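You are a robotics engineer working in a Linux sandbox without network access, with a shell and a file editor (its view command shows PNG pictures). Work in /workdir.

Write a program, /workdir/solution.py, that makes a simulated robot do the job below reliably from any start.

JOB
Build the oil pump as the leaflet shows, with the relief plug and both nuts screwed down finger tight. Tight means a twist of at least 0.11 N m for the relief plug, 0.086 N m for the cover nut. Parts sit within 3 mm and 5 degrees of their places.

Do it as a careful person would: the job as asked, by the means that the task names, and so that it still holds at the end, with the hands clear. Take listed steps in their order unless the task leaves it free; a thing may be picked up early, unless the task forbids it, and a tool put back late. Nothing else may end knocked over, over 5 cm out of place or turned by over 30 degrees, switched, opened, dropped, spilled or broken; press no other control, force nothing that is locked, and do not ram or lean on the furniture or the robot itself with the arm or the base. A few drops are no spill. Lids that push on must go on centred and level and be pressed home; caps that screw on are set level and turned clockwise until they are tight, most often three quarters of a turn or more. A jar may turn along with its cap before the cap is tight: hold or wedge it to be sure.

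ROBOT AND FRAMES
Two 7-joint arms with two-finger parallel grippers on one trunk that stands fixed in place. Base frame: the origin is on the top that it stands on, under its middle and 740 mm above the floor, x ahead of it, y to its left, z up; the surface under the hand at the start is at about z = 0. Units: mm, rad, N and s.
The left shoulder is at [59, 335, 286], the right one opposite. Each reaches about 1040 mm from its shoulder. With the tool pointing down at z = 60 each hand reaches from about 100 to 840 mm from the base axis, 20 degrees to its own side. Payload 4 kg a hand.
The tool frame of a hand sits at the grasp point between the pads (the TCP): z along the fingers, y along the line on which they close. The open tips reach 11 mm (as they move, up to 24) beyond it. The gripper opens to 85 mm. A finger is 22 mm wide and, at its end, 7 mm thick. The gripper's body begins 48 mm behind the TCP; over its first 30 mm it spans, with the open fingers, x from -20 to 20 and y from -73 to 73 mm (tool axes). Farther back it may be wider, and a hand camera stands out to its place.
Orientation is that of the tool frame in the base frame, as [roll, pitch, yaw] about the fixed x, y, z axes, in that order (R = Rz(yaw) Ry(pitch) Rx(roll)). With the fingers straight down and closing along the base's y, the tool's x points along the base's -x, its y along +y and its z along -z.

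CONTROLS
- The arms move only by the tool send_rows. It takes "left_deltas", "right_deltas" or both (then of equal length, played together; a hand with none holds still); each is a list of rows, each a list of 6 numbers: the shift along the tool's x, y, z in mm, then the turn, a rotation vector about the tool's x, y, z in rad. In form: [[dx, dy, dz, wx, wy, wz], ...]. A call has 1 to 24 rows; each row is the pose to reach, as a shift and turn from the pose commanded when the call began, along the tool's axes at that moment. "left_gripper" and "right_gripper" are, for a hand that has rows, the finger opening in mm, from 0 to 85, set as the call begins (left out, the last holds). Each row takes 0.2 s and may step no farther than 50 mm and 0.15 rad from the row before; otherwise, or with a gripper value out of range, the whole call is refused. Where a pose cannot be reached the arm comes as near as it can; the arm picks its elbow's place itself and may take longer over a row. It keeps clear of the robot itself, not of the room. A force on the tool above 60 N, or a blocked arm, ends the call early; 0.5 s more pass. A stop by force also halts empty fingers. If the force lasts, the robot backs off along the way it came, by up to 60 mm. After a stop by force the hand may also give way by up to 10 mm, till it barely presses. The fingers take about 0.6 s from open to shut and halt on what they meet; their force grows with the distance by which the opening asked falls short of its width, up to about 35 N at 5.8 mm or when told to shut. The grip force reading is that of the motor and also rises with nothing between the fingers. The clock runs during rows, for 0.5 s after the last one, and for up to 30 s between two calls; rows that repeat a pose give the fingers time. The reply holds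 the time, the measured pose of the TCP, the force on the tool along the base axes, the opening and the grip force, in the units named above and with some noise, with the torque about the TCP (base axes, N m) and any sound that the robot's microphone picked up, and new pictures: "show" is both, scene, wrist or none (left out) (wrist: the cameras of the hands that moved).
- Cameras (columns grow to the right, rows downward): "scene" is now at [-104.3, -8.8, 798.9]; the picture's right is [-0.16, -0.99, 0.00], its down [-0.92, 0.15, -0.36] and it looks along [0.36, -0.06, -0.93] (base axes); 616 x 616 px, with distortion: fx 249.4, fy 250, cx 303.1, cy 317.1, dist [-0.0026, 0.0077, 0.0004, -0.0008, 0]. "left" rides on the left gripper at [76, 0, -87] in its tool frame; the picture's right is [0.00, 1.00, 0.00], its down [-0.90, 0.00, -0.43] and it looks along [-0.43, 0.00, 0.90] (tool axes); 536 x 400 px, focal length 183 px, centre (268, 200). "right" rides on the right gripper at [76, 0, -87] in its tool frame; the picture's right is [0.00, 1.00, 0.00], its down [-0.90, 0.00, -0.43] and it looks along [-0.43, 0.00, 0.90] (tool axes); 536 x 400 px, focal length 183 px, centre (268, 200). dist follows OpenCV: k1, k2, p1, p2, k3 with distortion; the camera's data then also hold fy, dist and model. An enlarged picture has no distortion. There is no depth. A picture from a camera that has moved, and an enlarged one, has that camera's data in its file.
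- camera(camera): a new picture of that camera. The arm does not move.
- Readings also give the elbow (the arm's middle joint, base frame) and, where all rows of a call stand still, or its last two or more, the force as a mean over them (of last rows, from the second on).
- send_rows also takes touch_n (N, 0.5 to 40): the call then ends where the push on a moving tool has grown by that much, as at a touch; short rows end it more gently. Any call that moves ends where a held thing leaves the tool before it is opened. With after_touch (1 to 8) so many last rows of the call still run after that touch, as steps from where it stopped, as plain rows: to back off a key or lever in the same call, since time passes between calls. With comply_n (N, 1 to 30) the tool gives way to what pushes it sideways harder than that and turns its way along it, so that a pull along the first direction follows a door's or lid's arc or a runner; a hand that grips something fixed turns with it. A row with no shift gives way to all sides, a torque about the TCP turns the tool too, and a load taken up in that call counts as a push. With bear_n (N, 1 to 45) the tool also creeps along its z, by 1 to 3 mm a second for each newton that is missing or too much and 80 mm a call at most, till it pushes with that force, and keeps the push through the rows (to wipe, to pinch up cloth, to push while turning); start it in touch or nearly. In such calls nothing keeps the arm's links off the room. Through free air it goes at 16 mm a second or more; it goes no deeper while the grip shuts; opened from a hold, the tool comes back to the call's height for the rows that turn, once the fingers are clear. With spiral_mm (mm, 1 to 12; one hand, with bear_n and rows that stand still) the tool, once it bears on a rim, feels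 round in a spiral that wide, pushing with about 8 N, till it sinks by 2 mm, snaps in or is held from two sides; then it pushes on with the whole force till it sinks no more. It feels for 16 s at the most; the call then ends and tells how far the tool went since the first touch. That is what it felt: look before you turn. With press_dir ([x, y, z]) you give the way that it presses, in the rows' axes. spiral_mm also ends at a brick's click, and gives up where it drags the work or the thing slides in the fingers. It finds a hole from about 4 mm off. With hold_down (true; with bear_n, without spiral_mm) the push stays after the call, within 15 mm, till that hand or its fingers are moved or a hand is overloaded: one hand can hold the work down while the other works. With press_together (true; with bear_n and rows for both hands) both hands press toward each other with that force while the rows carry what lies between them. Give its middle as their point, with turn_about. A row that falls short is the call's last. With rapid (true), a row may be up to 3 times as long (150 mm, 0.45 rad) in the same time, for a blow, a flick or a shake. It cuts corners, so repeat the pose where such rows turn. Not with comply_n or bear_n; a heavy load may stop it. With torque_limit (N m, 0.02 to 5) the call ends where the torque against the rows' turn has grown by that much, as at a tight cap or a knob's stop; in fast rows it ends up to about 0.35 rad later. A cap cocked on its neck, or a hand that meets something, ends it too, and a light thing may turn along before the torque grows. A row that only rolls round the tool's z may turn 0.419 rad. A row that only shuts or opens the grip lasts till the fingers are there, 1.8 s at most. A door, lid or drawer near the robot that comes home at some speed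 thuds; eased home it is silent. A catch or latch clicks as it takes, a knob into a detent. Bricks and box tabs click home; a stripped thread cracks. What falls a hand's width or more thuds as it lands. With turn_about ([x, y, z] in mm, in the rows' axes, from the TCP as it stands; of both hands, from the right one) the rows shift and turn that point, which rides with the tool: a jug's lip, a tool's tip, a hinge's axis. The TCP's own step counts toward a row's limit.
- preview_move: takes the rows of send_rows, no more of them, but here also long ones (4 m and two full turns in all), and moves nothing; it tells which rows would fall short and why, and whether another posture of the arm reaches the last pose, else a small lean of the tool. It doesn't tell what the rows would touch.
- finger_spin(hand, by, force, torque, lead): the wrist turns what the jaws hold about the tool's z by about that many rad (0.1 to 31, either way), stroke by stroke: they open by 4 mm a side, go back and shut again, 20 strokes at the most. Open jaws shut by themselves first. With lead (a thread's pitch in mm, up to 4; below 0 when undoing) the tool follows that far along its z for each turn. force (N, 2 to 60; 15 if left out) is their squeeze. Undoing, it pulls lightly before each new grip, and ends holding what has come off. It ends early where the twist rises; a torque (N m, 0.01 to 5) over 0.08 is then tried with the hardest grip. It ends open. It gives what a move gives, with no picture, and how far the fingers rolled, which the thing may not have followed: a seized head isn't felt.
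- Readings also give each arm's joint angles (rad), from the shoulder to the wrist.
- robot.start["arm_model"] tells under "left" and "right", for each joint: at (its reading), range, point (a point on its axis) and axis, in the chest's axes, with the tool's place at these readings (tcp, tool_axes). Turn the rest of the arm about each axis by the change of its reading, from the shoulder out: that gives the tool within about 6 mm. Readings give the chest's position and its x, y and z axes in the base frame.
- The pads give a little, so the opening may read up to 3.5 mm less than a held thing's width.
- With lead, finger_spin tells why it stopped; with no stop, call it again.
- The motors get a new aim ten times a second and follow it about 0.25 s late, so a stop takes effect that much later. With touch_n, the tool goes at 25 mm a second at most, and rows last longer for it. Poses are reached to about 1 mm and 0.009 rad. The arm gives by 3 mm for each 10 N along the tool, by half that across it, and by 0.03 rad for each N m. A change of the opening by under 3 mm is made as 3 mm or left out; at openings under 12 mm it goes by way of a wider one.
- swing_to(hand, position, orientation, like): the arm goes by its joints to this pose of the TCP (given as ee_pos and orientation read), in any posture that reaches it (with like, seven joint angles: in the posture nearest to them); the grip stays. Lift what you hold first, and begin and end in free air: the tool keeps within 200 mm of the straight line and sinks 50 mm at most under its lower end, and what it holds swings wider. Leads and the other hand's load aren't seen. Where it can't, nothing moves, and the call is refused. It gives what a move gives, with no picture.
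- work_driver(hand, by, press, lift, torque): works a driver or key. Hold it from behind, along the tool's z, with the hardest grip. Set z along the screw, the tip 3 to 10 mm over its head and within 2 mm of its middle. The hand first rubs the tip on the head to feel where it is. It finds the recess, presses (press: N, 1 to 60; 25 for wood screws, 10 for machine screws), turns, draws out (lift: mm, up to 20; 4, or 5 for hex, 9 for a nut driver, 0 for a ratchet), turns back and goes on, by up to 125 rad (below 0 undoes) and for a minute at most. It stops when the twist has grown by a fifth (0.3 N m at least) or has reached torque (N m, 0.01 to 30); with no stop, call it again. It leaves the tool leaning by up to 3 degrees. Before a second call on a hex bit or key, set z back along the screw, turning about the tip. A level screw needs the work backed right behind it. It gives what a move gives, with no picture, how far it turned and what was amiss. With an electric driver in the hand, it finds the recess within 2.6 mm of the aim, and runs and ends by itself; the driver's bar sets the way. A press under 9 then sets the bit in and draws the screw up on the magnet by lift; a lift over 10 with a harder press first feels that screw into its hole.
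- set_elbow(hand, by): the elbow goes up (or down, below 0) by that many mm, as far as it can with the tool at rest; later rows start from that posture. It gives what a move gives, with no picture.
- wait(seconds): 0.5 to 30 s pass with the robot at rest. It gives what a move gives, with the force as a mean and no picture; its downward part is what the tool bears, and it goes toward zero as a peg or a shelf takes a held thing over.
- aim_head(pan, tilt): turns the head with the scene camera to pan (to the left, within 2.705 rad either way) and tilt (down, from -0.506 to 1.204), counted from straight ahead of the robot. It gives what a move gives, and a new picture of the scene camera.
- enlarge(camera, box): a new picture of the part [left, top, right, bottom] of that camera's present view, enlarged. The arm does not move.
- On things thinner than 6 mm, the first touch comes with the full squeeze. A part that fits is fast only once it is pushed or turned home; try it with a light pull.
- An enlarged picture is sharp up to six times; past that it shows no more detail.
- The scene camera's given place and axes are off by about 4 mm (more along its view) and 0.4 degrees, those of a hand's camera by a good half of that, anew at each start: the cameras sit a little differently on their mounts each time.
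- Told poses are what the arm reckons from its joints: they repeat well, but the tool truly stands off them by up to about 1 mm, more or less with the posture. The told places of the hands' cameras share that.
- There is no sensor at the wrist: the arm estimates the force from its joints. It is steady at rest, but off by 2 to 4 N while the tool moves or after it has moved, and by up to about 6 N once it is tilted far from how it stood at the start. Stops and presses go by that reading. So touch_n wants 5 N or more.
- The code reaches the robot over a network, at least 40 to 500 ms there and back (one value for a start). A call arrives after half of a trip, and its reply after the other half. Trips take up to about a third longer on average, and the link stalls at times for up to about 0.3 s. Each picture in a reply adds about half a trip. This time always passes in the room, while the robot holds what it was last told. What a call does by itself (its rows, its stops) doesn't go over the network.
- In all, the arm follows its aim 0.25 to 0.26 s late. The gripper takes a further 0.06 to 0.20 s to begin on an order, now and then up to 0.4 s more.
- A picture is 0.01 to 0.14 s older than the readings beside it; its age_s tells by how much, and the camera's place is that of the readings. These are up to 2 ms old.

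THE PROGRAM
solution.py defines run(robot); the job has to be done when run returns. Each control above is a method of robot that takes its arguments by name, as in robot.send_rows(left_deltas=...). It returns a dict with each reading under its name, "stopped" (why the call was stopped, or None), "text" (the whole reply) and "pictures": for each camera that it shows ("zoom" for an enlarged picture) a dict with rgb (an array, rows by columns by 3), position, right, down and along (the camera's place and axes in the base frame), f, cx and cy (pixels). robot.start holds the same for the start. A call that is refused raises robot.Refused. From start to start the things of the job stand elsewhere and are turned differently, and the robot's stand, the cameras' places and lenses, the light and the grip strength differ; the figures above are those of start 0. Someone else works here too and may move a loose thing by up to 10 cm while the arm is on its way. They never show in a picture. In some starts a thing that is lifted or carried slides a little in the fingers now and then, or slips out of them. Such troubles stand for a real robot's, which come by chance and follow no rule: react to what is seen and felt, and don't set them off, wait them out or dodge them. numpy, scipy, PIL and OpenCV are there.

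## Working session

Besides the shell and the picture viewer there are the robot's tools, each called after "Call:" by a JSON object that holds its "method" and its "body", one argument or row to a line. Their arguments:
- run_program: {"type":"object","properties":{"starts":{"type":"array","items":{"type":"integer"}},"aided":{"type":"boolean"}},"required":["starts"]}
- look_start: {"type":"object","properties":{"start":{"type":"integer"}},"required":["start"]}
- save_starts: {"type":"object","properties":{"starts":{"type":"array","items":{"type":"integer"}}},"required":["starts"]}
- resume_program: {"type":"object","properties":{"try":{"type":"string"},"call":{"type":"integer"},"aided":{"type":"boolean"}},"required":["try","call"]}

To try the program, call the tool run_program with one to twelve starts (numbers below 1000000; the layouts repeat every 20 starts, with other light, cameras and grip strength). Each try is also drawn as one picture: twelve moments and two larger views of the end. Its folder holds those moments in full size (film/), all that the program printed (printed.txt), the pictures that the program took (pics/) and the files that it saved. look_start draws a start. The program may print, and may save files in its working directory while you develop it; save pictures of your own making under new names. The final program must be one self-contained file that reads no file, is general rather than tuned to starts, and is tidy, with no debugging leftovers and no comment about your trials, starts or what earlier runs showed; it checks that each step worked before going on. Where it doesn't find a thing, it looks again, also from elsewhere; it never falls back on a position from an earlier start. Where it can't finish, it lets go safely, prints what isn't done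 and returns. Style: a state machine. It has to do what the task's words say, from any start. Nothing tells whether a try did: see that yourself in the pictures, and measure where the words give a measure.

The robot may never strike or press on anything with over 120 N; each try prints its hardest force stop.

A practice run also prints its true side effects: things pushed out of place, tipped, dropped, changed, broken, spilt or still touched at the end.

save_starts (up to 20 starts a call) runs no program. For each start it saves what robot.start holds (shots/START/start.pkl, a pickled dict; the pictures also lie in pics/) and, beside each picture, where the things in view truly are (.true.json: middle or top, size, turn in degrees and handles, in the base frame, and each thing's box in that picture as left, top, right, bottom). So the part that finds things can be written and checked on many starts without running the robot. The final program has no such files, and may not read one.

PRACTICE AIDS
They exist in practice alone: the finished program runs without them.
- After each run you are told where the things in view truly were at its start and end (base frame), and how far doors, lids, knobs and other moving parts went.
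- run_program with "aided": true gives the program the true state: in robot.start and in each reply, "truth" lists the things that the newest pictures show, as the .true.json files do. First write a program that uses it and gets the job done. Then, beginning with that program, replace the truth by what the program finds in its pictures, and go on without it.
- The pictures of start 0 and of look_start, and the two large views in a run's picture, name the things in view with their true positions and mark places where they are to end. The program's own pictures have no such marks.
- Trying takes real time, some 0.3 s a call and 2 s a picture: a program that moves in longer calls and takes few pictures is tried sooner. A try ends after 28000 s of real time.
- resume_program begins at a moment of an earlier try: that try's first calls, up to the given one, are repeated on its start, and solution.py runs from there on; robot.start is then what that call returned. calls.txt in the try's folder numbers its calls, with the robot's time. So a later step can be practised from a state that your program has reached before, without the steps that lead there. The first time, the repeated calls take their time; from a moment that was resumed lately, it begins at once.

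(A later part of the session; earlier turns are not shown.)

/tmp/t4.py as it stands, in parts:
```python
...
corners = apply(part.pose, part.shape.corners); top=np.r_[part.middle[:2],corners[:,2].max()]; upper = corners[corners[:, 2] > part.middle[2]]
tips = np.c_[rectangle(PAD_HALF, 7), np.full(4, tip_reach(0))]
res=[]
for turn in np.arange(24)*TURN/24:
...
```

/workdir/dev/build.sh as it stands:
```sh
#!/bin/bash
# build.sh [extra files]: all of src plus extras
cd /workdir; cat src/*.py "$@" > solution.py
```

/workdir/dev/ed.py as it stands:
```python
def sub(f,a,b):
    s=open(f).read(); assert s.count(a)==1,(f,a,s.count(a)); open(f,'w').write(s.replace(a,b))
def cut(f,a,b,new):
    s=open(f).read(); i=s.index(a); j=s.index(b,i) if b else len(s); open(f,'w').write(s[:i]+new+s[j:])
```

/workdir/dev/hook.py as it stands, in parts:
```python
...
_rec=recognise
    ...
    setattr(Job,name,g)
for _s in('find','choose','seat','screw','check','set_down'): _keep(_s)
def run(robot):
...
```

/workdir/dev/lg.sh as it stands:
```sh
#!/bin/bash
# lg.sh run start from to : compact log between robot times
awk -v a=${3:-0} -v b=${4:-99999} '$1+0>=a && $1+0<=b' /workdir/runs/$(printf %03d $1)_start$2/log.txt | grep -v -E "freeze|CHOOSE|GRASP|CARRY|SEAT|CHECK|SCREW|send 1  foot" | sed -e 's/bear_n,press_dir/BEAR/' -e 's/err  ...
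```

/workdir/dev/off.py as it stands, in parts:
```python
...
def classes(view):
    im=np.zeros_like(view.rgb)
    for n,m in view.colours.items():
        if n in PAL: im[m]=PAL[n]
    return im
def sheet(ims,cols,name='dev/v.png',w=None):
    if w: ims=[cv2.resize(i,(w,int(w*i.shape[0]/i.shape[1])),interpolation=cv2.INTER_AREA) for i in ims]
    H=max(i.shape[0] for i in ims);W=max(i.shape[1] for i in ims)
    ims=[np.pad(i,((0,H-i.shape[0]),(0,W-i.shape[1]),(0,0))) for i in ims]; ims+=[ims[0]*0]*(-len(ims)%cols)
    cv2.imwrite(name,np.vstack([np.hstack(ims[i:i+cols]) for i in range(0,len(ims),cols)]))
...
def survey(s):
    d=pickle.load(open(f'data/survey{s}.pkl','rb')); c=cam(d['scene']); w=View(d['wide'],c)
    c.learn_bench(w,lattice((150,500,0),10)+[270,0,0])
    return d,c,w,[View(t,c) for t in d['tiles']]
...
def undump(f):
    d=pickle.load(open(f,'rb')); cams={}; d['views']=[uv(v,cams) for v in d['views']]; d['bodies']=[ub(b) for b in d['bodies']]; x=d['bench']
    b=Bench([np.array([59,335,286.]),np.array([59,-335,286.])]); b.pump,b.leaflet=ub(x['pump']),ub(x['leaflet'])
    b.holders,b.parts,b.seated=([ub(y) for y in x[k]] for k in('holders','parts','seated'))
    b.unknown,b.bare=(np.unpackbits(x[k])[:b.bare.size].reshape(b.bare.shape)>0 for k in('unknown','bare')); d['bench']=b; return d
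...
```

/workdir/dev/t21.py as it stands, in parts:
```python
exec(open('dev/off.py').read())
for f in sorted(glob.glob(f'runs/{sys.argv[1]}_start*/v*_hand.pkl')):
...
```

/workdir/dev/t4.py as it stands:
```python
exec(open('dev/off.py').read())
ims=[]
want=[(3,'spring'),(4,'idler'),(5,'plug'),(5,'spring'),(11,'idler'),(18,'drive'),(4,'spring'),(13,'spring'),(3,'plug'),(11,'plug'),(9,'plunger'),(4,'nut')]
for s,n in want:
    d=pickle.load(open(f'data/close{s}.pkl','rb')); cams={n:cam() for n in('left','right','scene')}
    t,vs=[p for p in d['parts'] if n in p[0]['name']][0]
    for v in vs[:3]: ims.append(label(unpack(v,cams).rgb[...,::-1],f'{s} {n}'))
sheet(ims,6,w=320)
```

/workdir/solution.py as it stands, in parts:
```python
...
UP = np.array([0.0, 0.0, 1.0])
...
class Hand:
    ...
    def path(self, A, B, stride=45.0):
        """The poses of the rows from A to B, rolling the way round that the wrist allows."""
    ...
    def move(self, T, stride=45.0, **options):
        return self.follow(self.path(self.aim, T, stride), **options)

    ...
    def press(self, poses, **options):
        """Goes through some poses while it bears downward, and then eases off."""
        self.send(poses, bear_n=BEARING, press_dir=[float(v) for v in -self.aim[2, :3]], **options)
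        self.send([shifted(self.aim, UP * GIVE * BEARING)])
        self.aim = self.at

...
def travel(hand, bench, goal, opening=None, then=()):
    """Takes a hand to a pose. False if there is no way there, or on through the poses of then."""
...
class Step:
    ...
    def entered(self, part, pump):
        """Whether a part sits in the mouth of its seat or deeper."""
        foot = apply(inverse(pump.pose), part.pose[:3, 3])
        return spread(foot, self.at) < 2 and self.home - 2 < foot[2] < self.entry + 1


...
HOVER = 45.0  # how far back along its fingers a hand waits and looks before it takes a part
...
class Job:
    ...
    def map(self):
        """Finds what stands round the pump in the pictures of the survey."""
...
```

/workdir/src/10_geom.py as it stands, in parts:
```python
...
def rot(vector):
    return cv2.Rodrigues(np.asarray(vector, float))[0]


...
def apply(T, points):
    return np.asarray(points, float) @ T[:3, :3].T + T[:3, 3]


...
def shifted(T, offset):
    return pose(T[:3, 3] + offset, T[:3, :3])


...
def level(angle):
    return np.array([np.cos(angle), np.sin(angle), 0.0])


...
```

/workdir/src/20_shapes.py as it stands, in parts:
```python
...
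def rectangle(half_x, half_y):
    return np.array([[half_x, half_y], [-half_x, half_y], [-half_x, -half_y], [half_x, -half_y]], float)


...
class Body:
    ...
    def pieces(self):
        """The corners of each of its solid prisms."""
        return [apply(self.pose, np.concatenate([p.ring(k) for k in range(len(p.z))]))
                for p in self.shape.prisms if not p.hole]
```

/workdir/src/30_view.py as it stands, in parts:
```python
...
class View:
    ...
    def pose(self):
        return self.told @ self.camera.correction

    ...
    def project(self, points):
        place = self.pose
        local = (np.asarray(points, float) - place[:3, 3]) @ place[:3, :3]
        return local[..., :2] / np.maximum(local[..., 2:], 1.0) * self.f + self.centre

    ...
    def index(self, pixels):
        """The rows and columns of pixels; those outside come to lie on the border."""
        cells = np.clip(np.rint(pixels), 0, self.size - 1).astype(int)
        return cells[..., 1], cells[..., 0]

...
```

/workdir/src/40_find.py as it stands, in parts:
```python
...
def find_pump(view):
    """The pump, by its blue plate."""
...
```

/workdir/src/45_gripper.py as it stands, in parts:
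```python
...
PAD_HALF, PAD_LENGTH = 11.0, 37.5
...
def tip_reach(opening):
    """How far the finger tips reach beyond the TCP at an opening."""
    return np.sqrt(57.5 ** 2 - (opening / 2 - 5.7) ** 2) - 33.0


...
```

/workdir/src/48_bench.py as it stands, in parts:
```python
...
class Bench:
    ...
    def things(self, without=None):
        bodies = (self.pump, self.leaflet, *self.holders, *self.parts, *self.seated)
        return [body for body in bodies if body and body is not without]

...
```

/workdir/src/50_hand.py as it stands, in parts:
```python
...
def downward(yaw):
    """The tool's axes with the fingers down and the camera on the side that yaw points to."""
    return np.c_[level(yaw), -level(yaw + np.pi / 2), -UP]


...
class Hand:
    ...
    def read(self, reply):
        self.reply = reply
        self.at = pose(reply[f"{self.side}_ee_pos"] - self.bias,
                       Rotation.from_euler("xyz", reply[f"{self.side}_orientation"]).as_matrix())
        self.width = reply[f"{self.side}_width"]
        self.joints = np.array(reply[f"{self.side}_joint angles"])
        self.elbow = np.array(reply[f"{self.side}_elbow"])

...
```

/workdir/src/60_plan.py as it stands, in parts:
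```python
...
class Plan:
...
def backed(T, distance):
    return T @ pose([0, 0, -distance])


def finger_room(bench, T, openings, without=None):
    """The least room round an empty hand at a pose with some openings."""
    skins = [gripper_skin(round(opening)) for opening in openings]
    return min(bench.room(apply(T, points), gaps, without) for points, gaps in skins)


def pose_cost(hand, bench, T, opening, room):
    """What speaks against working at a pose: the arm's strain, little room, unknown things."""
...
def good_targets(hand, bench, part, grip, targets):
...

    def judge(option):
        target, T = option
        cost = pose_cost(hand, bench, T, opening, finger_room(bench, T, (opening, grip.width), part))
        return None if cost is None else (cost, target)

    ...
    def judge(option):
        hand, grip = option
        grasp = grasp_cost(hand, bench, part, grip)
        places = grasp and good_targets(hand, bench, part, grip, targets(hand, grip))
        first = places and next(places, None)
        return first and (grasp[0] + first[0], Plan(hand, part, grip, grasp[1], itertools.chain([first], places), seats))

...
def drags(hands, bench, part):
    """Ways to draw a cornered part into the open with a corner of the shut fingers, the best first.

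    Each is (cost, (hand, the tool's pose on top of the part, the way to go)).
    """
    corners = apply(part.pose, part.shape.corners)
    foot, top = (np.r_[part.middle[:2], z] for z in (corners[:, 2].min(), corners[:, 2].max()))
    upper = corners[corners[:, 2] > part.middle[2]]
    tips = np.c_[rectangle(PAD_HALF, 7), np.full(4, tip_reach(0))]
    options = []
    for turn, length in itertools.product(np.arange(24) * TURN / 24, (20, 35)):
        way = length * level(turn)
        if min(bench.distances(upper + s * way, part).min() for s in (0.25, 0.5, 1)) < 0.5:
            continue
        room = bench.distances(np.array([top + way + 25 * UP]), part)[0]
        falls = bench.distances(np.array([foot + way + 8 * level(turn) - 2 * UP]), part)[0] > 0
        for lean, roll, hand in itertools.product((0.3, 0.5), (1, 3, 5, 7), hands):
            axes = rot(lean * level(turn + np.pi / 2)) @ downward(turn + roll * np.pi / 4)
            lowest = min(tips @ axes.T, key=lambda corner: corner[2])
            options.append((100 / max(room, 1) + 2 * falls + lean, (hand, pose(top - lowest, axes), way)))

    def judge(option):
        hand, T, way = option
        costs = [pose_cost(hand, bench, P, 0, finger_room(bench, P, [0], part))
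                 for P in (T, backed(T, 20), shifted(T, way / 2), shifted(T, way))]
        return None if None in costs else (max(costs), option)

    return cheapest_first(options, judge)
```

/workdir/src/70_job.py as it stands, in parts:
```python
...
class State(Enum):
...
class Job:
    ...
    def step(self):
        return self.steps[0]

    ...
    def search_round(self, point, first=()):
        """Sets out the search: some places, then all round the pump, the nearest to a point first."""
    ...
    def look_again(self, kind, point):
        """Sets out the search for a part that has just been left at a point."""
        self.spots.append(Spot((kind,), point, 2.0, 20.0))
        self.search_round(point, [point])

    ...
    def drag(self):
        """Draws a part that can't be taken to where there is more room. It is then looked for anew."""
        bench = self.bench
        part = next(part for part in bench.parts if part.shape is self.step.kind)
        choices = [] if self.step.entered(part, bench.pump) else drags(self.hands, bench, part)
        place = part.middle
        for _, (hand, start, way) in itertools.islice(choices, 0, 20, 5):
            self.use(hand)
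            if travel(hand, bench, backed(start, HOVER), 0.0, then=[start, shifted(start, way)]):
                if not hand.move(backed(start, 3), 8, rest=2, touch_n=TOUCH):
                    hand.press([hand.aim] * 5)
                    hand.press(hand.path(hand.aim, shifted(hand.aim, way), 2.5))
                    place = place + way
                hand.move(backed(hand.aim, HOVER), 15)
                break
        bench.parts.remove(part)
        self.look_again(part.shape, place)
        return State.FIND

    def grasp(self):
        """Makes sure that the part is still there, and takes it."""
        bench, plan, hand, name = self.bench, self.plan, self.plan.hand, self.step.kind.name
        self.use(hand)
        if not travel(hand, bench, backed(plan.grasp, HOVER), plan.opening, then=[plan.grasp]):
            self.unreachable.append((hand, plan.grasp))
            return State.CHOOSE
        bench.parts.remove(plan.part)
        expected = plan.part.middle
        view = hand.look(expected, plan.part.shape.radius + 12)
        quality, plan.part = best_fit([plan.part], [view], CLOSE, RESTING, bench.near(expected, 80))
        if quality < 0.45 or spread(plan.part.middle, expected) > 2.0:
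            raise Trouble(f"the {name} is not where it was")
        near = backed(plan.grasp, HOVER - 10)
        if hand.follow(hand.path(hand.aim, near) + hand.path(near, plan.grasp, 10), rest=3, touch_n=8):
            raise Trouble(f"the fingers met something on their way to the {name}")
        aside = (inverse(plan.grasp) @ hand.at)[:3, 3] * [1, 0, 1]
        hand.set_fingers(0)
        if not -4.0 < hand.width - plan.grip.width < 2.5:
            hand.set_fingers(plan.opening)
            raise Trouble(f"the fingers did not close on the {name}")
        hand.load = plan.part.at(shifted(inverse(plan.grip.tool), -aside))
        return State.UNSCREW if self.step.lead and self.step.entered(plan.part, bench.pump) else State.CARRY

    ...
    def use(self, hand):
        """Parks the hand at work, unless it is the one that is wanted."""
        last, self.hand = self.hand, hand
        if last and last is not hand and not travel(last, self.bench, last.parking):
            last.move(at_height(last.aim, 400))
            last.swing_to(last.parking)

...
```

```bash
cd /workdir && cat > /tmp/e3.py <<'EOF'
exec(open('dev/ed.py').read())
F='src/60_plan.py'
sub(F,'with a corner of the shut fingers, the best first','with the edge of the shut finger tips, the best first')
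sub(F,'''    tips = np.c_[rectangle(PAD_HALF, 7), np.full(4, tip_reach(0))]
''','')
cut(F,'        for lean, roll, hand in itertools.product((0.3','\n    def judge(option):\n        hand, T, way','''        for lean, aside, ahead, side in itertools.product((0.3, 0.5, 0.7), (-8, -4, 0, 4, 8), (0, 3), (-1, 1)):
            axes = rot(lean * level(turn + np.pi / 2)) @ downward(turn + side * np.pi / 2)
            T = pose(top + ahead * level(turn) - axes @ [aside, 7 * side, tip_reach(0)], axes)
            cost = 100 / max(room, 1) + 2 * falls + lean + abs(aside) / 6 + ahead / 6
            options += [(cost, (hand, T, way)) for hand in hands]
''')
sub(F,'''        costs = [pose_cost(hand, bench, P, 0, finger_room(bench, P, [0], part))
                 for P in (T, backed(T, 20), shifted(T, way / 2), shifted(T, way))]
        return None if None in costs else (max(costs), option)
''','''        costs = []
        for P in (T, backed(T, 20), shifted(T, way / 2), shifted(T, way)):
            costs.append(pose_cost(hand, bench, P, 0, finger_room(bench, P, [0], part)))
            if costs[-1] is None:
                return None
        return max(costs), option
''')
EOF
python /tmp/e3.py; head -12 /tmp/t4.py | head -10 > /tmp/t6.py; python /tmp/t6.py | tail -5
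```

```text
[25. 60. 18.] [0. 0. 1.]
6.2 right [37.2 66.5 47. ] [-4.6 -4.6 -7.6] [24.7 24.7  0. ] 1.9817681937919236 3.544158697128296
6.7 right [38.5 63.2 47. ] [-5.6 -3.2 -7.6] [30.3 17.5  0. ] 1.3020757350727212 4.469759225845337
7.9 right [35.1 69.5 47. ] [-3.2 -5.6 -7.6] [10.  17.3  0. ] 1.1890287920904967 6.270431041717529
8.2 left [38.2 64.  47. ] [-6.4  0.  -7.6] [20. -0.  0.] 1.6341498964444217 6.472056150436401
```

```bash
cd /workdir && cat > /tmp/e4.py <<'EOF'
exec(open('dev/ed.py').read())
J='src/70_job.py'
cut(J,'''        choices = [] if self.step.entered''','''    def grasp(self):''','''        choices = [] if self.step.entered(part, bench.pump) else drags(self.hands, bench, part)
        for _, (hand, start, way) in itertools.islice(choices, 0, 20, 5):
            self.use(hand)
            over = shifted(start, 3 * UP)
            if travel(hand, bench, backed(over, HOVER), 0.0, then=[start, shifted(start, way)]):
                if not hand.move(over, 8, rest=2, touch_n=8):
                    hand.press([hand.aim] * 5)
                    hand.press(hand.path(hand.aim, shifted(hand.aim, way), 2.5))
                hand.move(backed(hand.aim, HOVER), 15)
                self.look_again(part.shape, part.middle + 0.7 * way)
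                break
        bench.parts.remove(part)
        if not self.searches:
            self.search_round(part.middle)
        return State.FIND

''')
EOF
python /tmp/e4.py; sed -i "s/for _s in('find','choose','seat','screw','check','set_down')/for _s in('find','choose','seat','screw','check','set_down','drag')/" dev/hook.py; dev/build.sh dev/hook.py; python -c "exec(open('solution.py').read())"
```

```text
(no output)
```

Call:
{"method": "run_program", "body": {
  "starts": [15,3,9,11]
}}

```text
start 15: the program ran to its end; ended at 1443 s after 741 calls; force stops 0; side effects: none; picture: runs/031_start15/film.png
truly, at the start (base frame, mm): drive gear middle [348.0, 113.0, 55.0], turned 140.0 degrees; idler gear middle [193.0, 271.0, 13.0], turned -149.0 degrees; relief plunger middle [214.0, 15.0, 10.0], turned -145.0 degrees; relief spring middle [273.0, -27.0, 28.0], turned -60.0 degrees; pump cover middle [544.0, 296.0, 14.0], turned 162.0 degrees; relief plug middle [508.0, -169.0, 11.0], turned -99.0 degrees; cover nut middle [437.0, -227.0, 18.0], turned 86.0 degrees; cover nut middle [360.0, 5.0, 18.0], turned 161.0 degrees; leaflet middle [627.0, -119.0, 133.0], turned -90.0 degrees; relief valve holder middle [408.0, -216.0, 11.0], turned -70.0 degrees; pump gear holder middle [295.0, 245.0, 13.0], turned -90.0 degrees; oil filter middle [680.0, 430.0, 55.0], turned -90.0 degrees; engine oil bottle middle [670.0, 550.0, 112.0], turned -82.0 degrees
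truly, at the end (base frame, mm): drive gear middle [300.0, 47.0, 61.0], turned 25.0 degrees; idler gear middle [300.0, 13.0, 45.0], turned 173.0 degrees; pump cover middle [544.0, 296.0, 14.0], turned 162.0 degrees; relief plug middle [493.0, -112.0, 11.0], turned -103.0 degrees; cover nut middle [437.0, -227.0, 18.0], turned 86.0 degrees
Trouble: the right hand was stopped on its way: stopped in row 9 (right hand): the held thing left the tool; the commanded pose is now the measured one
Trouble: the fingers did not close on the drive gear
Trouble: the right hand was stopped on its way: stopped in row 3 (right hand): the held thing left the tool; the commanded pose is now the measured one
Trouble: the left hand was stopped on its way: stopped in row 6 (left hand): the held thing left the tool; the commanded pose is now the measured one
Trouble: the fingers did not close on the relief plug
Trouble: the fingers did not close on the relief plug
Trouble: the fingers did not close on the relief plug
Trouble: the fingers did not close on the relief plug
Trouble: the fingers did not close on the relief plug
Trouble: the fingers did not close on the relief plug
Trouble: the fingers did not close on the relief plug
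Trouble: the fingers did not close on the relief plug
Trouble: the fingers did not close on the relief plug
Trouble: the fingers did not close on the relief plug
Trouble: the fingers did not close on the relief plug
Trouble: the fingers did not close on the relief plug
Trouble: the fingers did not close on the relief plug
Trouble: the relief plug is not where it was
Trouble: the fingers did not close on the relief plug
Trouble: the fingers did not close on the relief plug
Trouble: the fingers did not close on the relief plug
Not done: relief plug, pump cover, cover nut, cover nut.
clock 1443 views 186 real 1250

start 3: the program ran to its end; ended at 973 s after 551 calls; force stops 0; side effects: none; picture: runs/031_start3/film.png
truly, at the start (base frame, mm): drive gear middle [221.0, -193.0, 43.0], turned 60.0 degrees; idler gear middle [147.0, -58.0, 13.0], turned -161.0 degrees; relief plunger middle [426.0, -181.0, 10.0], turned 152.0 degrees; relief spring middle [353.0, -147.0, 28.0], turned -82.0 degrees; pump cover middle [422.0, 90.0, 14.0], turned 39.0 degrees; relief plug middle [375.0, -204.0, 23.0], turned -40.0 degrees; cover nut middle [361.0, -68.0, 6.0], turned -52.0 degrees; cover nut middle [196.0, -443.0, 6.0], turned -34.0 degrees; leaflet middle [594.0, -357.0, 133.0], turned -82.0 degrees; oil filter middle [680.0, 230.0, 55.0], turned -90.0 degrees; relief valve holder middle [295.0, -385.0, 11.0], turned -90.0 degrees; engine oil bottle middle [670.0, 350.0, 112.0], turned -82.0 degrees; brake cleaner can middle [680.0, -700.0, 108.0], turned -70.0 degrees
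truly, at the end (base frame, mm): drive gear middle [300.0, -153.0, 61.0], turned 51.0 degrees; idler gear middle [300.0, -187.0, 45.0], turned 147.0 degrees; relief plunger middle [366.0, -170.0, 28.0], turned 156.0 degrees; relief spring middle [346.0, -151.0, 28.0], turned -85.0 degrees; pump cover middle [422.0, 90.0, 14.0], turned 39.0 degrees; relief plug middle [375.0, -204.0, 23.0], turned -40.0 degrees; cover nut middle [361.0, -68.0, 6.0], turned -52.0 degrees; cover nut middle [196.0, -443.0, 6.0], turned -34.0 degrees
Trouble: the fingers did not close on the relief spring
Trouble: the fingers did not close on the relief spring
Trouble: the fingers did not close on the relief spring
Trouble: the relief spring is not where it was
Trouble: the relief spring is not where it was
Trouble: there is no way to take the relief spring as it lies
Not done: relief spring, relief plug, pump cover, cover nut, cover nut.
clock 970 views 186 real 836

start 9: the program ran to its end; ended at 1214 s after 438 calls; force stops 4, the hardest at 60 N; side effects: none; picture: runs/031_start9/film.png
truly, at the start (base frame, mm): drive gear middle [334.0, 230.0, 43.0], turned 134.0 degrees; idler gear middle [380.0, 400.0, 13.0], turned -82.0 degrees; relief spring middle [315.0, 120.0, 16.0], turned 11.0 degrees; pump cover middle [351.0, 531.0, 14.0], turned 111.0 degrees; relief plug middle [266.0, 176.0, 23.0], turned 68.0 degrees; cover nut middle [100.0, 199.0, 8.0], turned 114.0 degrees; cover nut middle [284.0, -79.0, 6.0], turned -172.0 degrees; leaflet middle [496.0, 120.0, 133.0], turned -93.0 degrees; relief valve holder middle [195.0, 15.0, 11.0], turned -90.0 degrees; oil filter middle [580.0, 630.0, 55.0], turned -90.0 degrees; brake cleaner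 can middle [580.0, -300.0, 108.0], turned -70.0 degrees; engine oil bottle middle [570.0, 750.0, 112.0], turned -82.0 degrees; pump gear holder middle [195.0, 445.0, 13.0], turned -90.0 degrees
truly, at the end (base frame, mm): drive gear middle [200.0, 247.0, 61.0], turned 168.0 degrees; idler gear middle [200.0, 213.0, 45.0], turned -150.0 degrees; relief spring middle [266.0, 230.0, 54.0], turned 43.0 degrees; pump cover middle [200.0, 230.0, 71.0], turned -90.0 degrees; relief plug middle [266.0, 230.0, 82.0], turned 92.0 degrees; cover nut middle [342.0, -160.0, 8.0], turned 66.0 degrees; cover nut middle [224.0, 178.0, 71.0], turned -166.0 degrees; pump gear holder middle [195.0, 445.0, 13.0], turned -90.0 degrees
uble: the right hand was stopped on its way: stopped in row 5 (right hand): the arm was blocked (hand on something outside); the commanded pose is now the measured one
Trouble: the right hand was stopped on its way: stopped in row 4 (right hand): the arm was blocked (hand on something outside); the commanded pose is now the measured one
Trouble: the right hand was stopped on its way: stopped in row 4 (right hand): the force on the tool passed its limit at 60 N (the readings are from after the stop); the commanded pose is now the measured one
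Trouble: the right hand was stopped on its way: stopped in row 4 (right hand): the arm was blocked; the commanded pose is now the measured one
Trouble: the right hand was stopped on its way: stopped in row 5 (right hand): the arm was blocked (hand on something outside); the commanded pose is now the measured one
Trouble: the right hand was stopped on its way: stopped in row 5 (right hand): the arm was blocked (hand on something outside); the commanded pose is now the measured one
Trouble: the right hand was stopped on its way: stopped in row 5 (right hand): the arm was blocked (hand on something outside); the commanded pose is now the measured one
Trouble: the right hand was stopped on its way: stopped in row 4 (right hand): the force on the tool passed its limit at 60 N (the readings are from after the stop); the commanded pose is now the measured one
Trouble: the right hand was stopped on its way: stopped in row 5 (right hand): the arm was blocked (hand on something outside); the commanded pose is now the measured one
Trouble: the right hand was stopped on its way: stopped in row 4 (right hand): the arm was blocked (hand on something outside); the commanded pose is now the measured one
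Trouble: the right hand was stopped on its way: stopped in row 5 (right hand): the arm was blocked (hand on something outside); the commanded pose is now the measured one
Trouble: the right hand was stopped on its way: stopped in row 4 (right hand): the arm was blocked; the commanded pose is now the measured one
Trouble: the right hand was stopped on its way: stopped in row 5 (right hand): the arm was blocked (hand on something outside); the commanded pose is now the measured one
Trouble: the right hand was stopped on its way: stopped in row 4 (right hand): the force on the tool passed its limit at 60 N (the readings are from after the stop); the commanded pose is now the measured one
Not done: cover nut.
clock 1213 views 91 real 1024

start 11: the program ran to its end; ended at 776 s after 417 calls; force stops 0; side effects: none; picture: runs/031_start11/film.png
truly, at the start (base frame, mm): drive gear middle [508.0, 480.0, 43.0], turned -105.0 degrees; idler gear middle [392.0, 167.0, 19.0], turned 72.0 degrees; relief plunger middle [252.0, 348.0, 10.0], turned -73.0 degrees; relief spring middle [199.0, 60.0, 16.0], turned 90.0 degrees; pump cover middle [662.0, 195.0, 14.0], turned 63.0 degrees; relief plug middle [152.0, 191.0, 21.0], turned 45.0 degrees; cover nut middle [438.0, 245.0, 8.0], turned 131.0 degrees; cover nut middle [188.0, 1.0, 6.0], turned -162.0 degrees; leaflet middle [426.0, -66.0, 133.0], turned -142.0 degrees; pump gear holder middle [411.0, 452.0, 13.0], turned -150.0 degrees
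truly, at the end (base frame, mm): drive gear middle [316.0, 245.0, 61.0], turned -138.0 degrees; idler gear middle [292.0, 221.0, 45.0], turned 100.0 degrees; relief plunger middle [351.0, 186.0, 76.0], turned -102.0 degrees; relief spring middle [199.0, 60.0, 16.0], turned 90.0 degrees; pump cover middle [662.0, 195.0, 14.0], turned 63.0 degrees; relief plug middle [152.0, 191.0, 21.0], turned 45.0 degrees; cover nut middle [438.0, 245.0, 8.0], turned 131.0 degrees; cover nut middle [188.0, 1.0, 6.0], turned -162.0 degrees; brake cleaner can middle [198.0, -410.0, 108.0], turned -115.0 degrees
Trouble: the relief plunger is not home
Trouble: there is no way to take the relief plunger as it lies
Trouble: there is no way to take the relief plunger as it lies
Not done: relief plunger, relief spring, relief plug, pump cover, cover nut, cover nut.
clock 776 views 121 real 701
```

```bash
cd /workdir; dev/lg.sh 31 9 | grep -n "cover nut" | head -3; dev/lg.sh 31 9 1090 1180 200 | head -40
```

```text
137:1102.7 SET_DOWN cover nut right
144:1140.7 RECOVER cover nut right
148:1145.1 RECOVER cover nut right
1090.7 hover 86 0.76 [-0.74 -0.26 -0.05] [-0.04 0.03 0.65]
1094.5 send 8 touch_n at [103.99 199.89 28.39] w 30.80 F [-0.5 1.4 0.4] 
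1099.6 send 12 foot [260.19 49.75 51.32] w 16.80 F [-1.7 -0.2 1.9] 
1102.7 send 11 foot [386.08 136.66 23.74] w 16.80 F [-1.8 -0.7 0.6] 
1102.7 SET_DOWN cover nut right
1102.7 in hand 87 0.68 0.66 shift [-0.05 0.13 0.24] turn [-0.01 -0.34 0.48]
1105.3 send 5 touch_n foot [385.85 136.54 8.77] w 16.80 F [-1. 0.9 -0.9] 
1129.3 spot 88 nut [340. -160. 8.4] 2.00 -> nut [342.37 -160.19 7.55] t101 0.68
1129.3 plan right STAGE nut [342.37 -160.19 7.55] t101 lean 55.59 w 16.80 30.80 tips -8.14
1140.7 send 16 at [395.09 -182.51 119.79] w 30.80 F [-2. 0.5 0.4] stopped in row 13 (right hand): the arm was blocked (hand on something outside) the right wrist leant on something, up to 56 N: hardes
1140.7 TROUBLE grasp Trouble('the right hand was stopped on its way: stopped in row 13 (right hand): the arm was blocked (hand on something outside); the commanded pose is now the measured one')
1140.7 RECOVER cover nut right
1142.3 plan right STAGE nut [342.37 -160.19 7.55] t101 lean 55.59 w 16.80 30.80 tips -8.14
1145.1 send 8 at [387.09 -185.61 124.79] w 30.80 F [-1.4 1.3 -1.2] stopped in row 4 (right hand): the force on the tool passed its limit at 60 N (the readings are from after the stop) the right wrist 
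1145.1 TROUBLE grasp Trouble('the right hand was stopped on its way: stopped in row 4 (right hand): the force on the tool passed its limit at 60 N (the readings are from after the stop); the commanded
1145.1 RECOVER cover nut right
1146.6 plan right STAGE nut [342.37 -160.19 7.55] t101 lean 55.59 w 16.80 30.80 tips -8.14
1149.4 send 8 at [393.29 -183.21 118.69] w 30.80 F [-0.9 1.2 -0.3] stopped in row 5 (right hand): the arm was blocked (hand on something outside) the right wrist leant on something, up to 56 N: hardes
1149.4 TROUBLE grasp Trouble('the right hand was stopped on its way: stopped in row 5 (right hand): the arm was blocked (hand on something outside); the commanded pose is now the measured one')
1149.4 RECOVER cover nut right
1150.9 plan right STAGE nut [342.37 -160.19 7.55] t101 lean 55.59 w 16.80 30.80 tips -8.14
1153.7 send 8 at [387.69 -186.01 122.99] w 30.80 F [-1.2 0.6 -0.7] stopped in row 4 (right hand): the arm was blocked (hand on something outside) the right wrist leant on something, up to 41 N: hardes
1153.7 TROUBLE grasp Trouble('the right hand was stopped on its way: stopped in row 4 (right hand): the arm was blocked (hand on something outside); the commanded pose is now the measured one')
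1153.7 RECOVER cover nut right
1155.3 plan right STAGE nut [342.37 -160.19 7.55] t101 lean 55.59 w 16.80 30.80 tips -8.14
1158.2 send 8 at [387.79 -185.01 124.69] w 30.80 F [-1.4 0.7 -0.7] stopped in row 4 (right hand): the force on the tool passed its limit at 60 N (the readings are from after the stop) the right wrist 
1158.2 TROUBLE grasp Trouble('the right hand was stopped on its way: stopped in row 4 (right hand): the force on the tool passed its limit at 60 N (the readings are from after the stop); the commanded
1158.2 RECOVER cover nut right
1159.8 plan right STAGE nut [342.37 -160.19 7.55] t101 lean 55.59 w 16.80 30.80 tips -8.14
1162.6 send 8 at [385.99 -186.21 122.69] w 30.80 F [-2.4 -0.7 0.3] stopped in row 4 (right hand): the arm was blocked the right wrist leant on something, up to 52 N: hardest press of base, trunk or ar
1162.6 TROUBLE grasp Trouble('the right hand was stopped on its way: stopped in row 4 (right hand): the arm was blocked; the commanded pose is now the measured one')
1162.6 RECOVER cover nut right
1164.3 plan right STAGE nut [342.37 -160.19 7.55] t101 lean 55.59 w 16.80 30.80 tips -8.14
1167.2 send 8 at [393.49 -183.21 120.09] w 30.80 F [-0.8 1.5 0.2] stopped in row 5 (right hand): the arm was blocked (hand on something outside) the right wrist leant on something, up to 57 N: hardest
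1167.2 TROUBLE grasp Trouble('the right hand was stopped on its way: stopped in row 5 (right hand): the arm was blocked (hand on something outside); the commanded pose is now the measured one')
1167.2 RECOVER cover nut right
1168.9 plan right STAGE nut [342.37 -160.19 7.55] t101 lean 55.59 w 16.80 30.80 tips -8.14
1171.9 send 8 at [393.79 -182.91 118.49] w 30.80 F [-2.3 0.9 1.1] stopped in row 5 (right hand): the arm was blocked (hand on something outside) the right wrist leant on something, up to 59 N: hardest
1171.9 TROUBLE grasp Trouble('the right hand was stopped on its way: stopped in row 5 (right hand): the arm was blocked (hand on something outside); the commanded pose is now the measured one')
1171.9 RECOVER cover nut right
```

View /workdir/runs/031_start9/film.png

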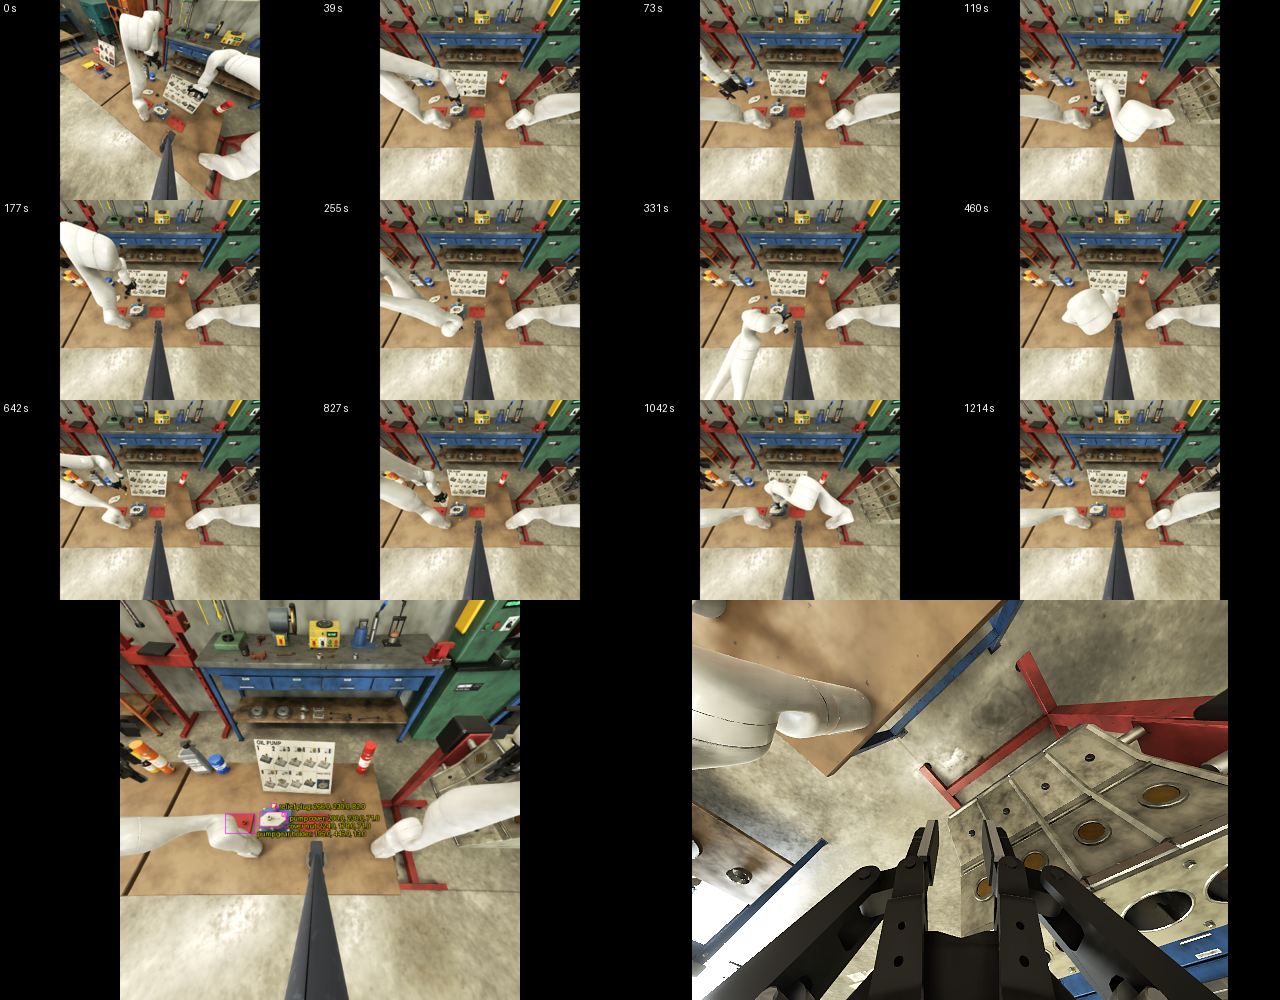

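```bash
cd /workdir && grep "leant" runs/031_start9/log.txt | head -1 | cut -c180-700; cat > /tmp/t7.py <<'EOF'
exec(open('dev/off.py').read())
np.set_printoptions(precision=1,suppress=True)
ims=[]
for s,n in ((9,88),(11,None),(3,None),(15,None)):
    f=sorted(glob.glob(f'runs/031_start{s}/v*_rec.pkl'))[-1]
    b=undump(f)['bench']
    im=np.zeros(b.bare.shape+(3,),np.uint8); im[b.bare]=(40,70,100); im[b.unknown]=(0,0,200)
    for t in b.things():
        for p in t.pieces():
            ij=np.array(b.index(p)).T[:,::-1]; cv2.polylines(im,[cv2.convexHull(ij.astype(np.int32))],True,(255,255,255))
    for x,y in {9:[(580,-300),(580,630),(570,750)],11:[(198,-410)],3:[(680,230),(670,350),(680,-700)],15:[(680,430),(670,550)]}[s]:
        i,j=b.index(np.array([x,y,0.])); cv2.circle(im,(int(j),int(i)),8,(0,255,0))
    ims.append(cv2.resize(im[::-1,::-1],None,fx=1.5,fy=1.5))
sheet(ims,2)
EOF
python /tmp/t7.py
```

```text
 on something outside) the right wrist leant on something, up to 56 N:  hardest press of base, trunk or arm so far: 56 N stops so far: 1
```

View /workdir/dev/v.png

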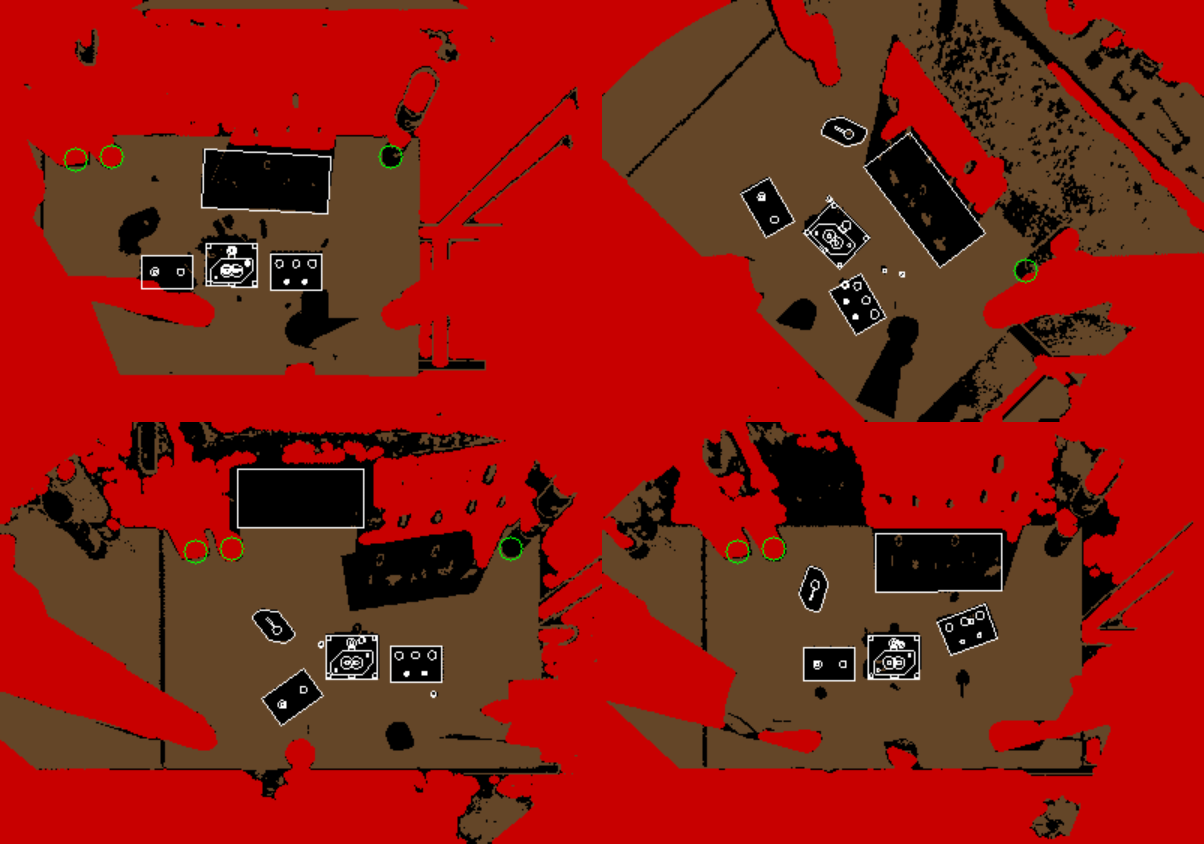

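```bash
cd /workdir && cat > /tmp/t8.py <<'EOF'
exec(open('dev/off.py').read())
ims=[]
for s in (9,3,15,11,0,6):
    d,c,w,tiles=survey(s); p=find_pump(w)[1]
    pt=apply(p.pose,[530,380,100]); u=w.project(pt); r=70
    crop=lambda im: cv2.resize(cv2.getRectSubPix(np.ascontiguousarray(im),(2*r,2*r),tuple(map(float,u))),(200,200),interpolation=cv2.INTER_NEAREST)
    dist=np.linalg.norm(w.tint-c.bench_tint,axis=2)
    ims.append(np.vstack([crop(w.rgb[...,::-1]),crop(classes(w)),crop(cv2.applyColorMap(np.clip(dist*600,0,255).astype(np.uint8),cv2.COLORMAP_JET))]))
sheet(ims,6)
EOF
python /tmp/t8.py
```

```text
(no output)
```

View /workdir/dev/v.png

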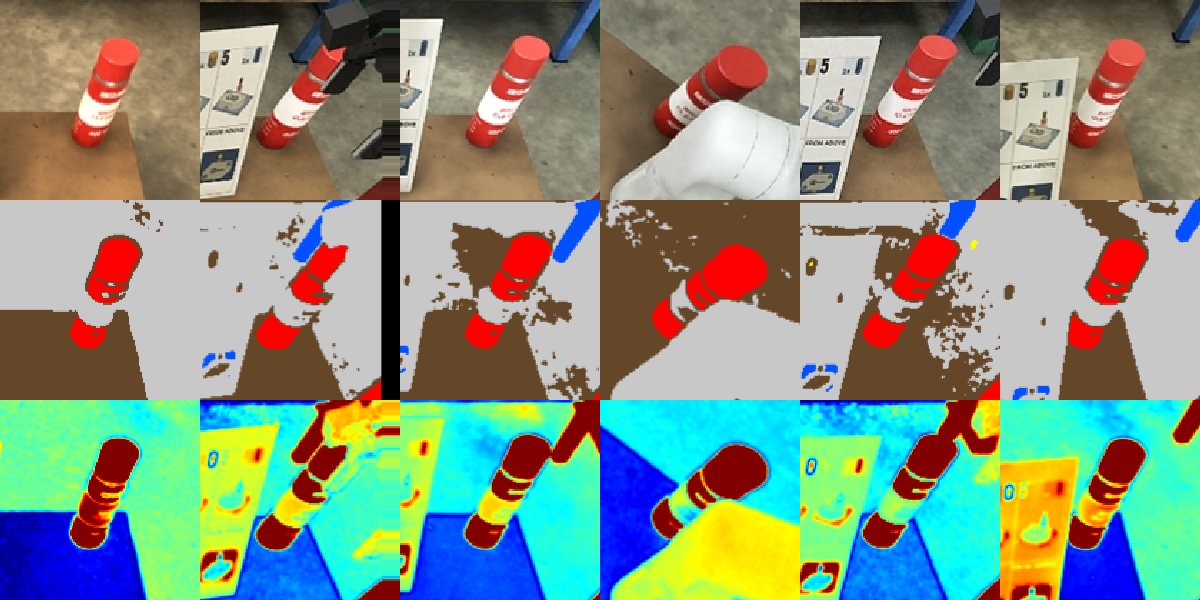

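```bash
cd /workdir && dev/lg.sh 31 15 | grep -A14 -m1 "plan.*plug" | cut -c1-200; echo; dev/lg.sh 31 15 | grep -E "plan.*plug|spot.*plug" | tail -8 | cut -c1-150; echo; dev/lg.sh 31 3 | grep -E "spring|hover" | tail -32 | cut -c1-150
```

```text
 699.6 plan right STAGE plug [507.66 -169. 10.4 ] t180 lean 45.00 w 16 30.00 tips 2.23
 712.0 hover 105 0.66 [-1.03 0.03 -0.49] [0.22 0.35 -0.19]
 715.1 send 8 touch_n at [498. -161.68 27.5 ] w 30.40 F [-3. 0.1 1. ] 
 717.3 TROUBLE grasp Trouble('the fingers did not close on the relief plug')
 717.3 RECOVER relief plug right
 723.6 spots 106 [('plung', 506, -168, 0.8)]
 740.0 spot 107 plunger [506.74 -168.81 12. ] 0.79 -> plug [507.47 -168.93 10.4 ] t180 0.57
 740.0 plan right STAGE plug [507.47 -168.93 10.4 ] t180 lean 45.00 w 16 30.00 tips 2.23
 758.2 hover 110 0.68 [-0.42 -0.12 -0.42] [0.1 0.26 -0.51]
 761.4 send 8 touch_n at [498.4 -161.58 27.6 ] w 30.00 F [-2. -1.5 1.3] 
 763.6 TROUBLE grasp Trouble('the fingers did not close on the relief plug')
 763.6 RECOVER relief plug right
 769.8 spots 111 [('plung', 506, -168, 0.8)]
 786.1 spot 112 plunger [506.87 -168.73 12. ] 0.79 -> plug [507.42 -169. 10.4 ] t180 0.55
 786.1 plan right STAGE plug [507.42 -169. 10.4 ] t180 lean 45.00 w 16 30.00 tips 2.23

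1285.1 spot 167 plunger [507.67 -168.65 12. ] 0.81 -> plug [508.17 -168.59 10.4 ] t180 0.56
1285.1 plan right STAGE plug [508.17 -168.59 10.4 ] t180 lean 45.00 w 16 30.00 tips 2.23
1326.2 spot 172 plunger [492.77 -111.96 12. ] 0.97 -> plug [493.63 -111.42 10.4 ] t180 0.59
1326.2 plan right STAGE plug [493.63 -111.42 10.4 ] t180 lean 30.00 w 16 30.00 tips 7.08
1368.6 spot 177 plunger [493.72 -111.52 12. ] 0.97 -> plug [493.43 -111.13 10.4 ] t180 0.59
1368.6 plan right STAGE plug [493.43 -111.13 10.4 ] t180 lean 45.00 w 16 30.00 tips 2.23
1412.9 spot 182 plunger [493.02 -111.44 12. ] 0.97 -> plug [493.22 -111.73 10.4 ] t180 0.55
1412.9 plan right STAGE plug [493.22 -111.73 10.4 ] t180 lean 45.00 w 16 30.00 tips 2.23

 503.7 hover 96 0.80 [-0.01 -0.04 -0.33] [-0.54 0.33 0. ]
 509.4 TROUBLE grasp Trouble('the fingers did not close on the relief spring')
 509.4 RECOVER relief spring right
 516.8 SURVEY relief spring right
 521.2 MAP relief spring None
 541.9 spot 105 spring [361.94 -217.57 28. ] 1.00 -> None 
 562.2 spot 108 spring [361.6 -121.57 28. ] 1.00 -> spring [349.62 -146.48 27.15] t19 0.51
 562.2 plan right STAGE spring [349.62 -146.48 27.15] t19 lean 26.47 w 13 22.00 tips 2.21
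 572.4 hover 111 0.45 [-0.25 -1.56 -0.15] [-0.22 -0.58 -0.2 ]
 572.4 TROUBLE grasp Trouble('the relief spring is not where it was')
 572.4 RECOVER relief spring right
 578.6 SURVEY relief spring right
 582.8 MAP relief spring None
 604.7 spot 120 spring [361.94 -217.57 28. ] 1.00 -> None 
 624.5 spot 123 spring [361.6 -121.57 28. ] 1.00 -> spring [350. -145.59 29.15] t24 0.53
 624.5 plan right STAGE spring [350. -145.59 29.15] t24 lean 21.06 w 13 27.00 tips 2.21
 632.7 hover 126 0.38 [1.57 1.06 -0.12] [-0.92 -0.56 -0.44]
 632.7 TROUBLE grasp Trouble('the relief spring is not where it was')
 632.7 RECOVER relief spring right
 639.2 SURVEY relief spring right
 643.5 MAP relief spring None
 665.3 spot 135 spring [361.94 -217.57 28. ] 1.00 -> None 
 680.2 spot 138 spring [361.6 -121.57 28. ] 1.00 -> spring [346.86 -150.82 26. ] t0 0.68
 680.2 plan right STAGE spring [351.57 -144.54 29.03] t24 lean 21.51 w 13 27.00 tips 2.21
 680.2 DRAG relief spring right
 709.2 spot 141 spring [274.99 -229.88 28. ] 1.00 -> None 
 726.9 spot 144 spring [309.56 -109.75 28. ] 1.00 -> None 
 831.6 spot 159 spring [665.66 196.79 15. ] 0.52 -> None 
 892.9 spot 166 spring [658.18 208.21 15. ] 0.13 -> None 
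 962.2 SURVEY relief spring right
 970.0 MAP relief spring None
 970.0 FINISH relief spring None
```

```bash
cd /workdir && dev/lg.sh 31 11 | grep -A48 -m1 "plan.*plunger" | cut -c1-170
```

```text
 359.1 plan left STAGE plunger [252.94 348.46 10. ] t0 lean 15.00 w 14 28.00 tips 4.27
 364.8 hover 56 0.86 [0.06 0.11 -0.13] [0.07 -0.06 -0. ]
 367.9 send 8 touch_n at [258.6 348.4 31.3] w 28.50 F [-2.2 -1. -0.7] 
 372.5 send 14 foot [-171.7 47.97 15.57] w 13.60 F [-1.3 -0.8 -2.1] 
 372.5 SET_DOWN relief plunger left
 372.5 in hand 57 0.75 0.72 shift [-0.03 0.01 0.25] turn [-0.03 -0.21 0.01]
 374.7 send 6 touch_n foot [-171.55 49.33 0.18] w 13.60 F [-0.6 -1.2 -1.1] 
 394.1 spot 58 plunger [460. 320. 10.] 2.00 -> plunger [460.8 319.78 10. ] t0 0.85
 394.1 plan left seat plunger [460.8 319.78 10. ] t0 lean 0.00 w 14 28.00 tips 14.50
 406.4 hover 61 0.91 [-0.17 0.03 -0.09] [-0.13 0.03 0. ]
 409.5 send 8 touch_n at [461.5 319.6 39.1] w 28.50 F [0. -1.6 -1.6] 
 414.6 send 15 foot [-0.74 66.94 85.41] w 14.10 F [-2. -1.3 -0.8] 
 414.6 in hand 62 0.76 0.75 shift [-0.02 -0.13 -0.03] turn [0.07 0.33 -0. ]
 414.6 pump 0.83 [-0.2 0.14 -0. ] [0.11]
 416.2 send 3 foot [0.91 65.58 81.63] w 14.10 F [-1.4 -0.4 -0.7] 
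 419.0 send 11 BEAR foot [0.55 65.86 67.33] w 14.10 F [-0.2 -0.6 5.2] 
 421.0 send 3 foot [-0.08 65.81 70.73] w 14.10 F [-2.4 1. -7.3] 
 423.0 send 7 BEAR foot [-0.03 66.41 65.23] w 14.10 F [-4.3 2.1 8.3] 
 431.8 in seat 63 0.86 [-0.03 0.21 47.05] turn [0. 0.3 0. ] colour 0.99
 431.8 plan left seat plunger [460.63 319.81 9.91] t0 lean 0.13 w 14 28.00 tips 14.50
 431.8 DRAG relief plunger left
 436.7 spots 65 [('plung', 315, 142, 1.0)]
 455.8 spot 66 plunger [315.99 142.92 12. ] 1.00 -> None 
 455.8 SURVEY relief plunger left
 474.1 MAP relief plunger None
 474.1 spots 70 [('plung', 397, 202, 0.9), ('plung', 397, 202, 0.9)]
 495.8 spot 76 plunger [397.13 202.17 12. ] 0.88 -> None 
 511.5 spots 79 []
 514.1 spots 80 [('plung', 306, 176, 1.0)]
 529.9 spot 81 plunger [306.47 176.33 12. ] 1.00 -> None 
 550.3 spots 84 []
 554.6 spots 85 [('plung', 363, 174, 1.0)]
 571.8 spot 86 plunger [363.33 174.99 12. ] 1.00 -> plunger [351.33 185.92 73.64] t0 0.55
 571.8 plan left seat plunger [460.63 319.81 9.91] t0 lean 0.13 w 14 28.00 tips 14.50
 571.8 DRAG relief plunger left
 582.3 spots 89 []
 585.6 spots 90 []
 589.3 spots 91 []
 595.2 spots 92 []
 599.5 spots 93 []
 603.7 spots 94 []
 608.4 spots 95 []
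 613.4 spots 96 []
 626.1 spots 97 []
 631.5 spots 98 []
 637.0 spots 99 []
 641.3 spots 100 []
 646.6 spots 101 []
 656.9 spots 102 []
```

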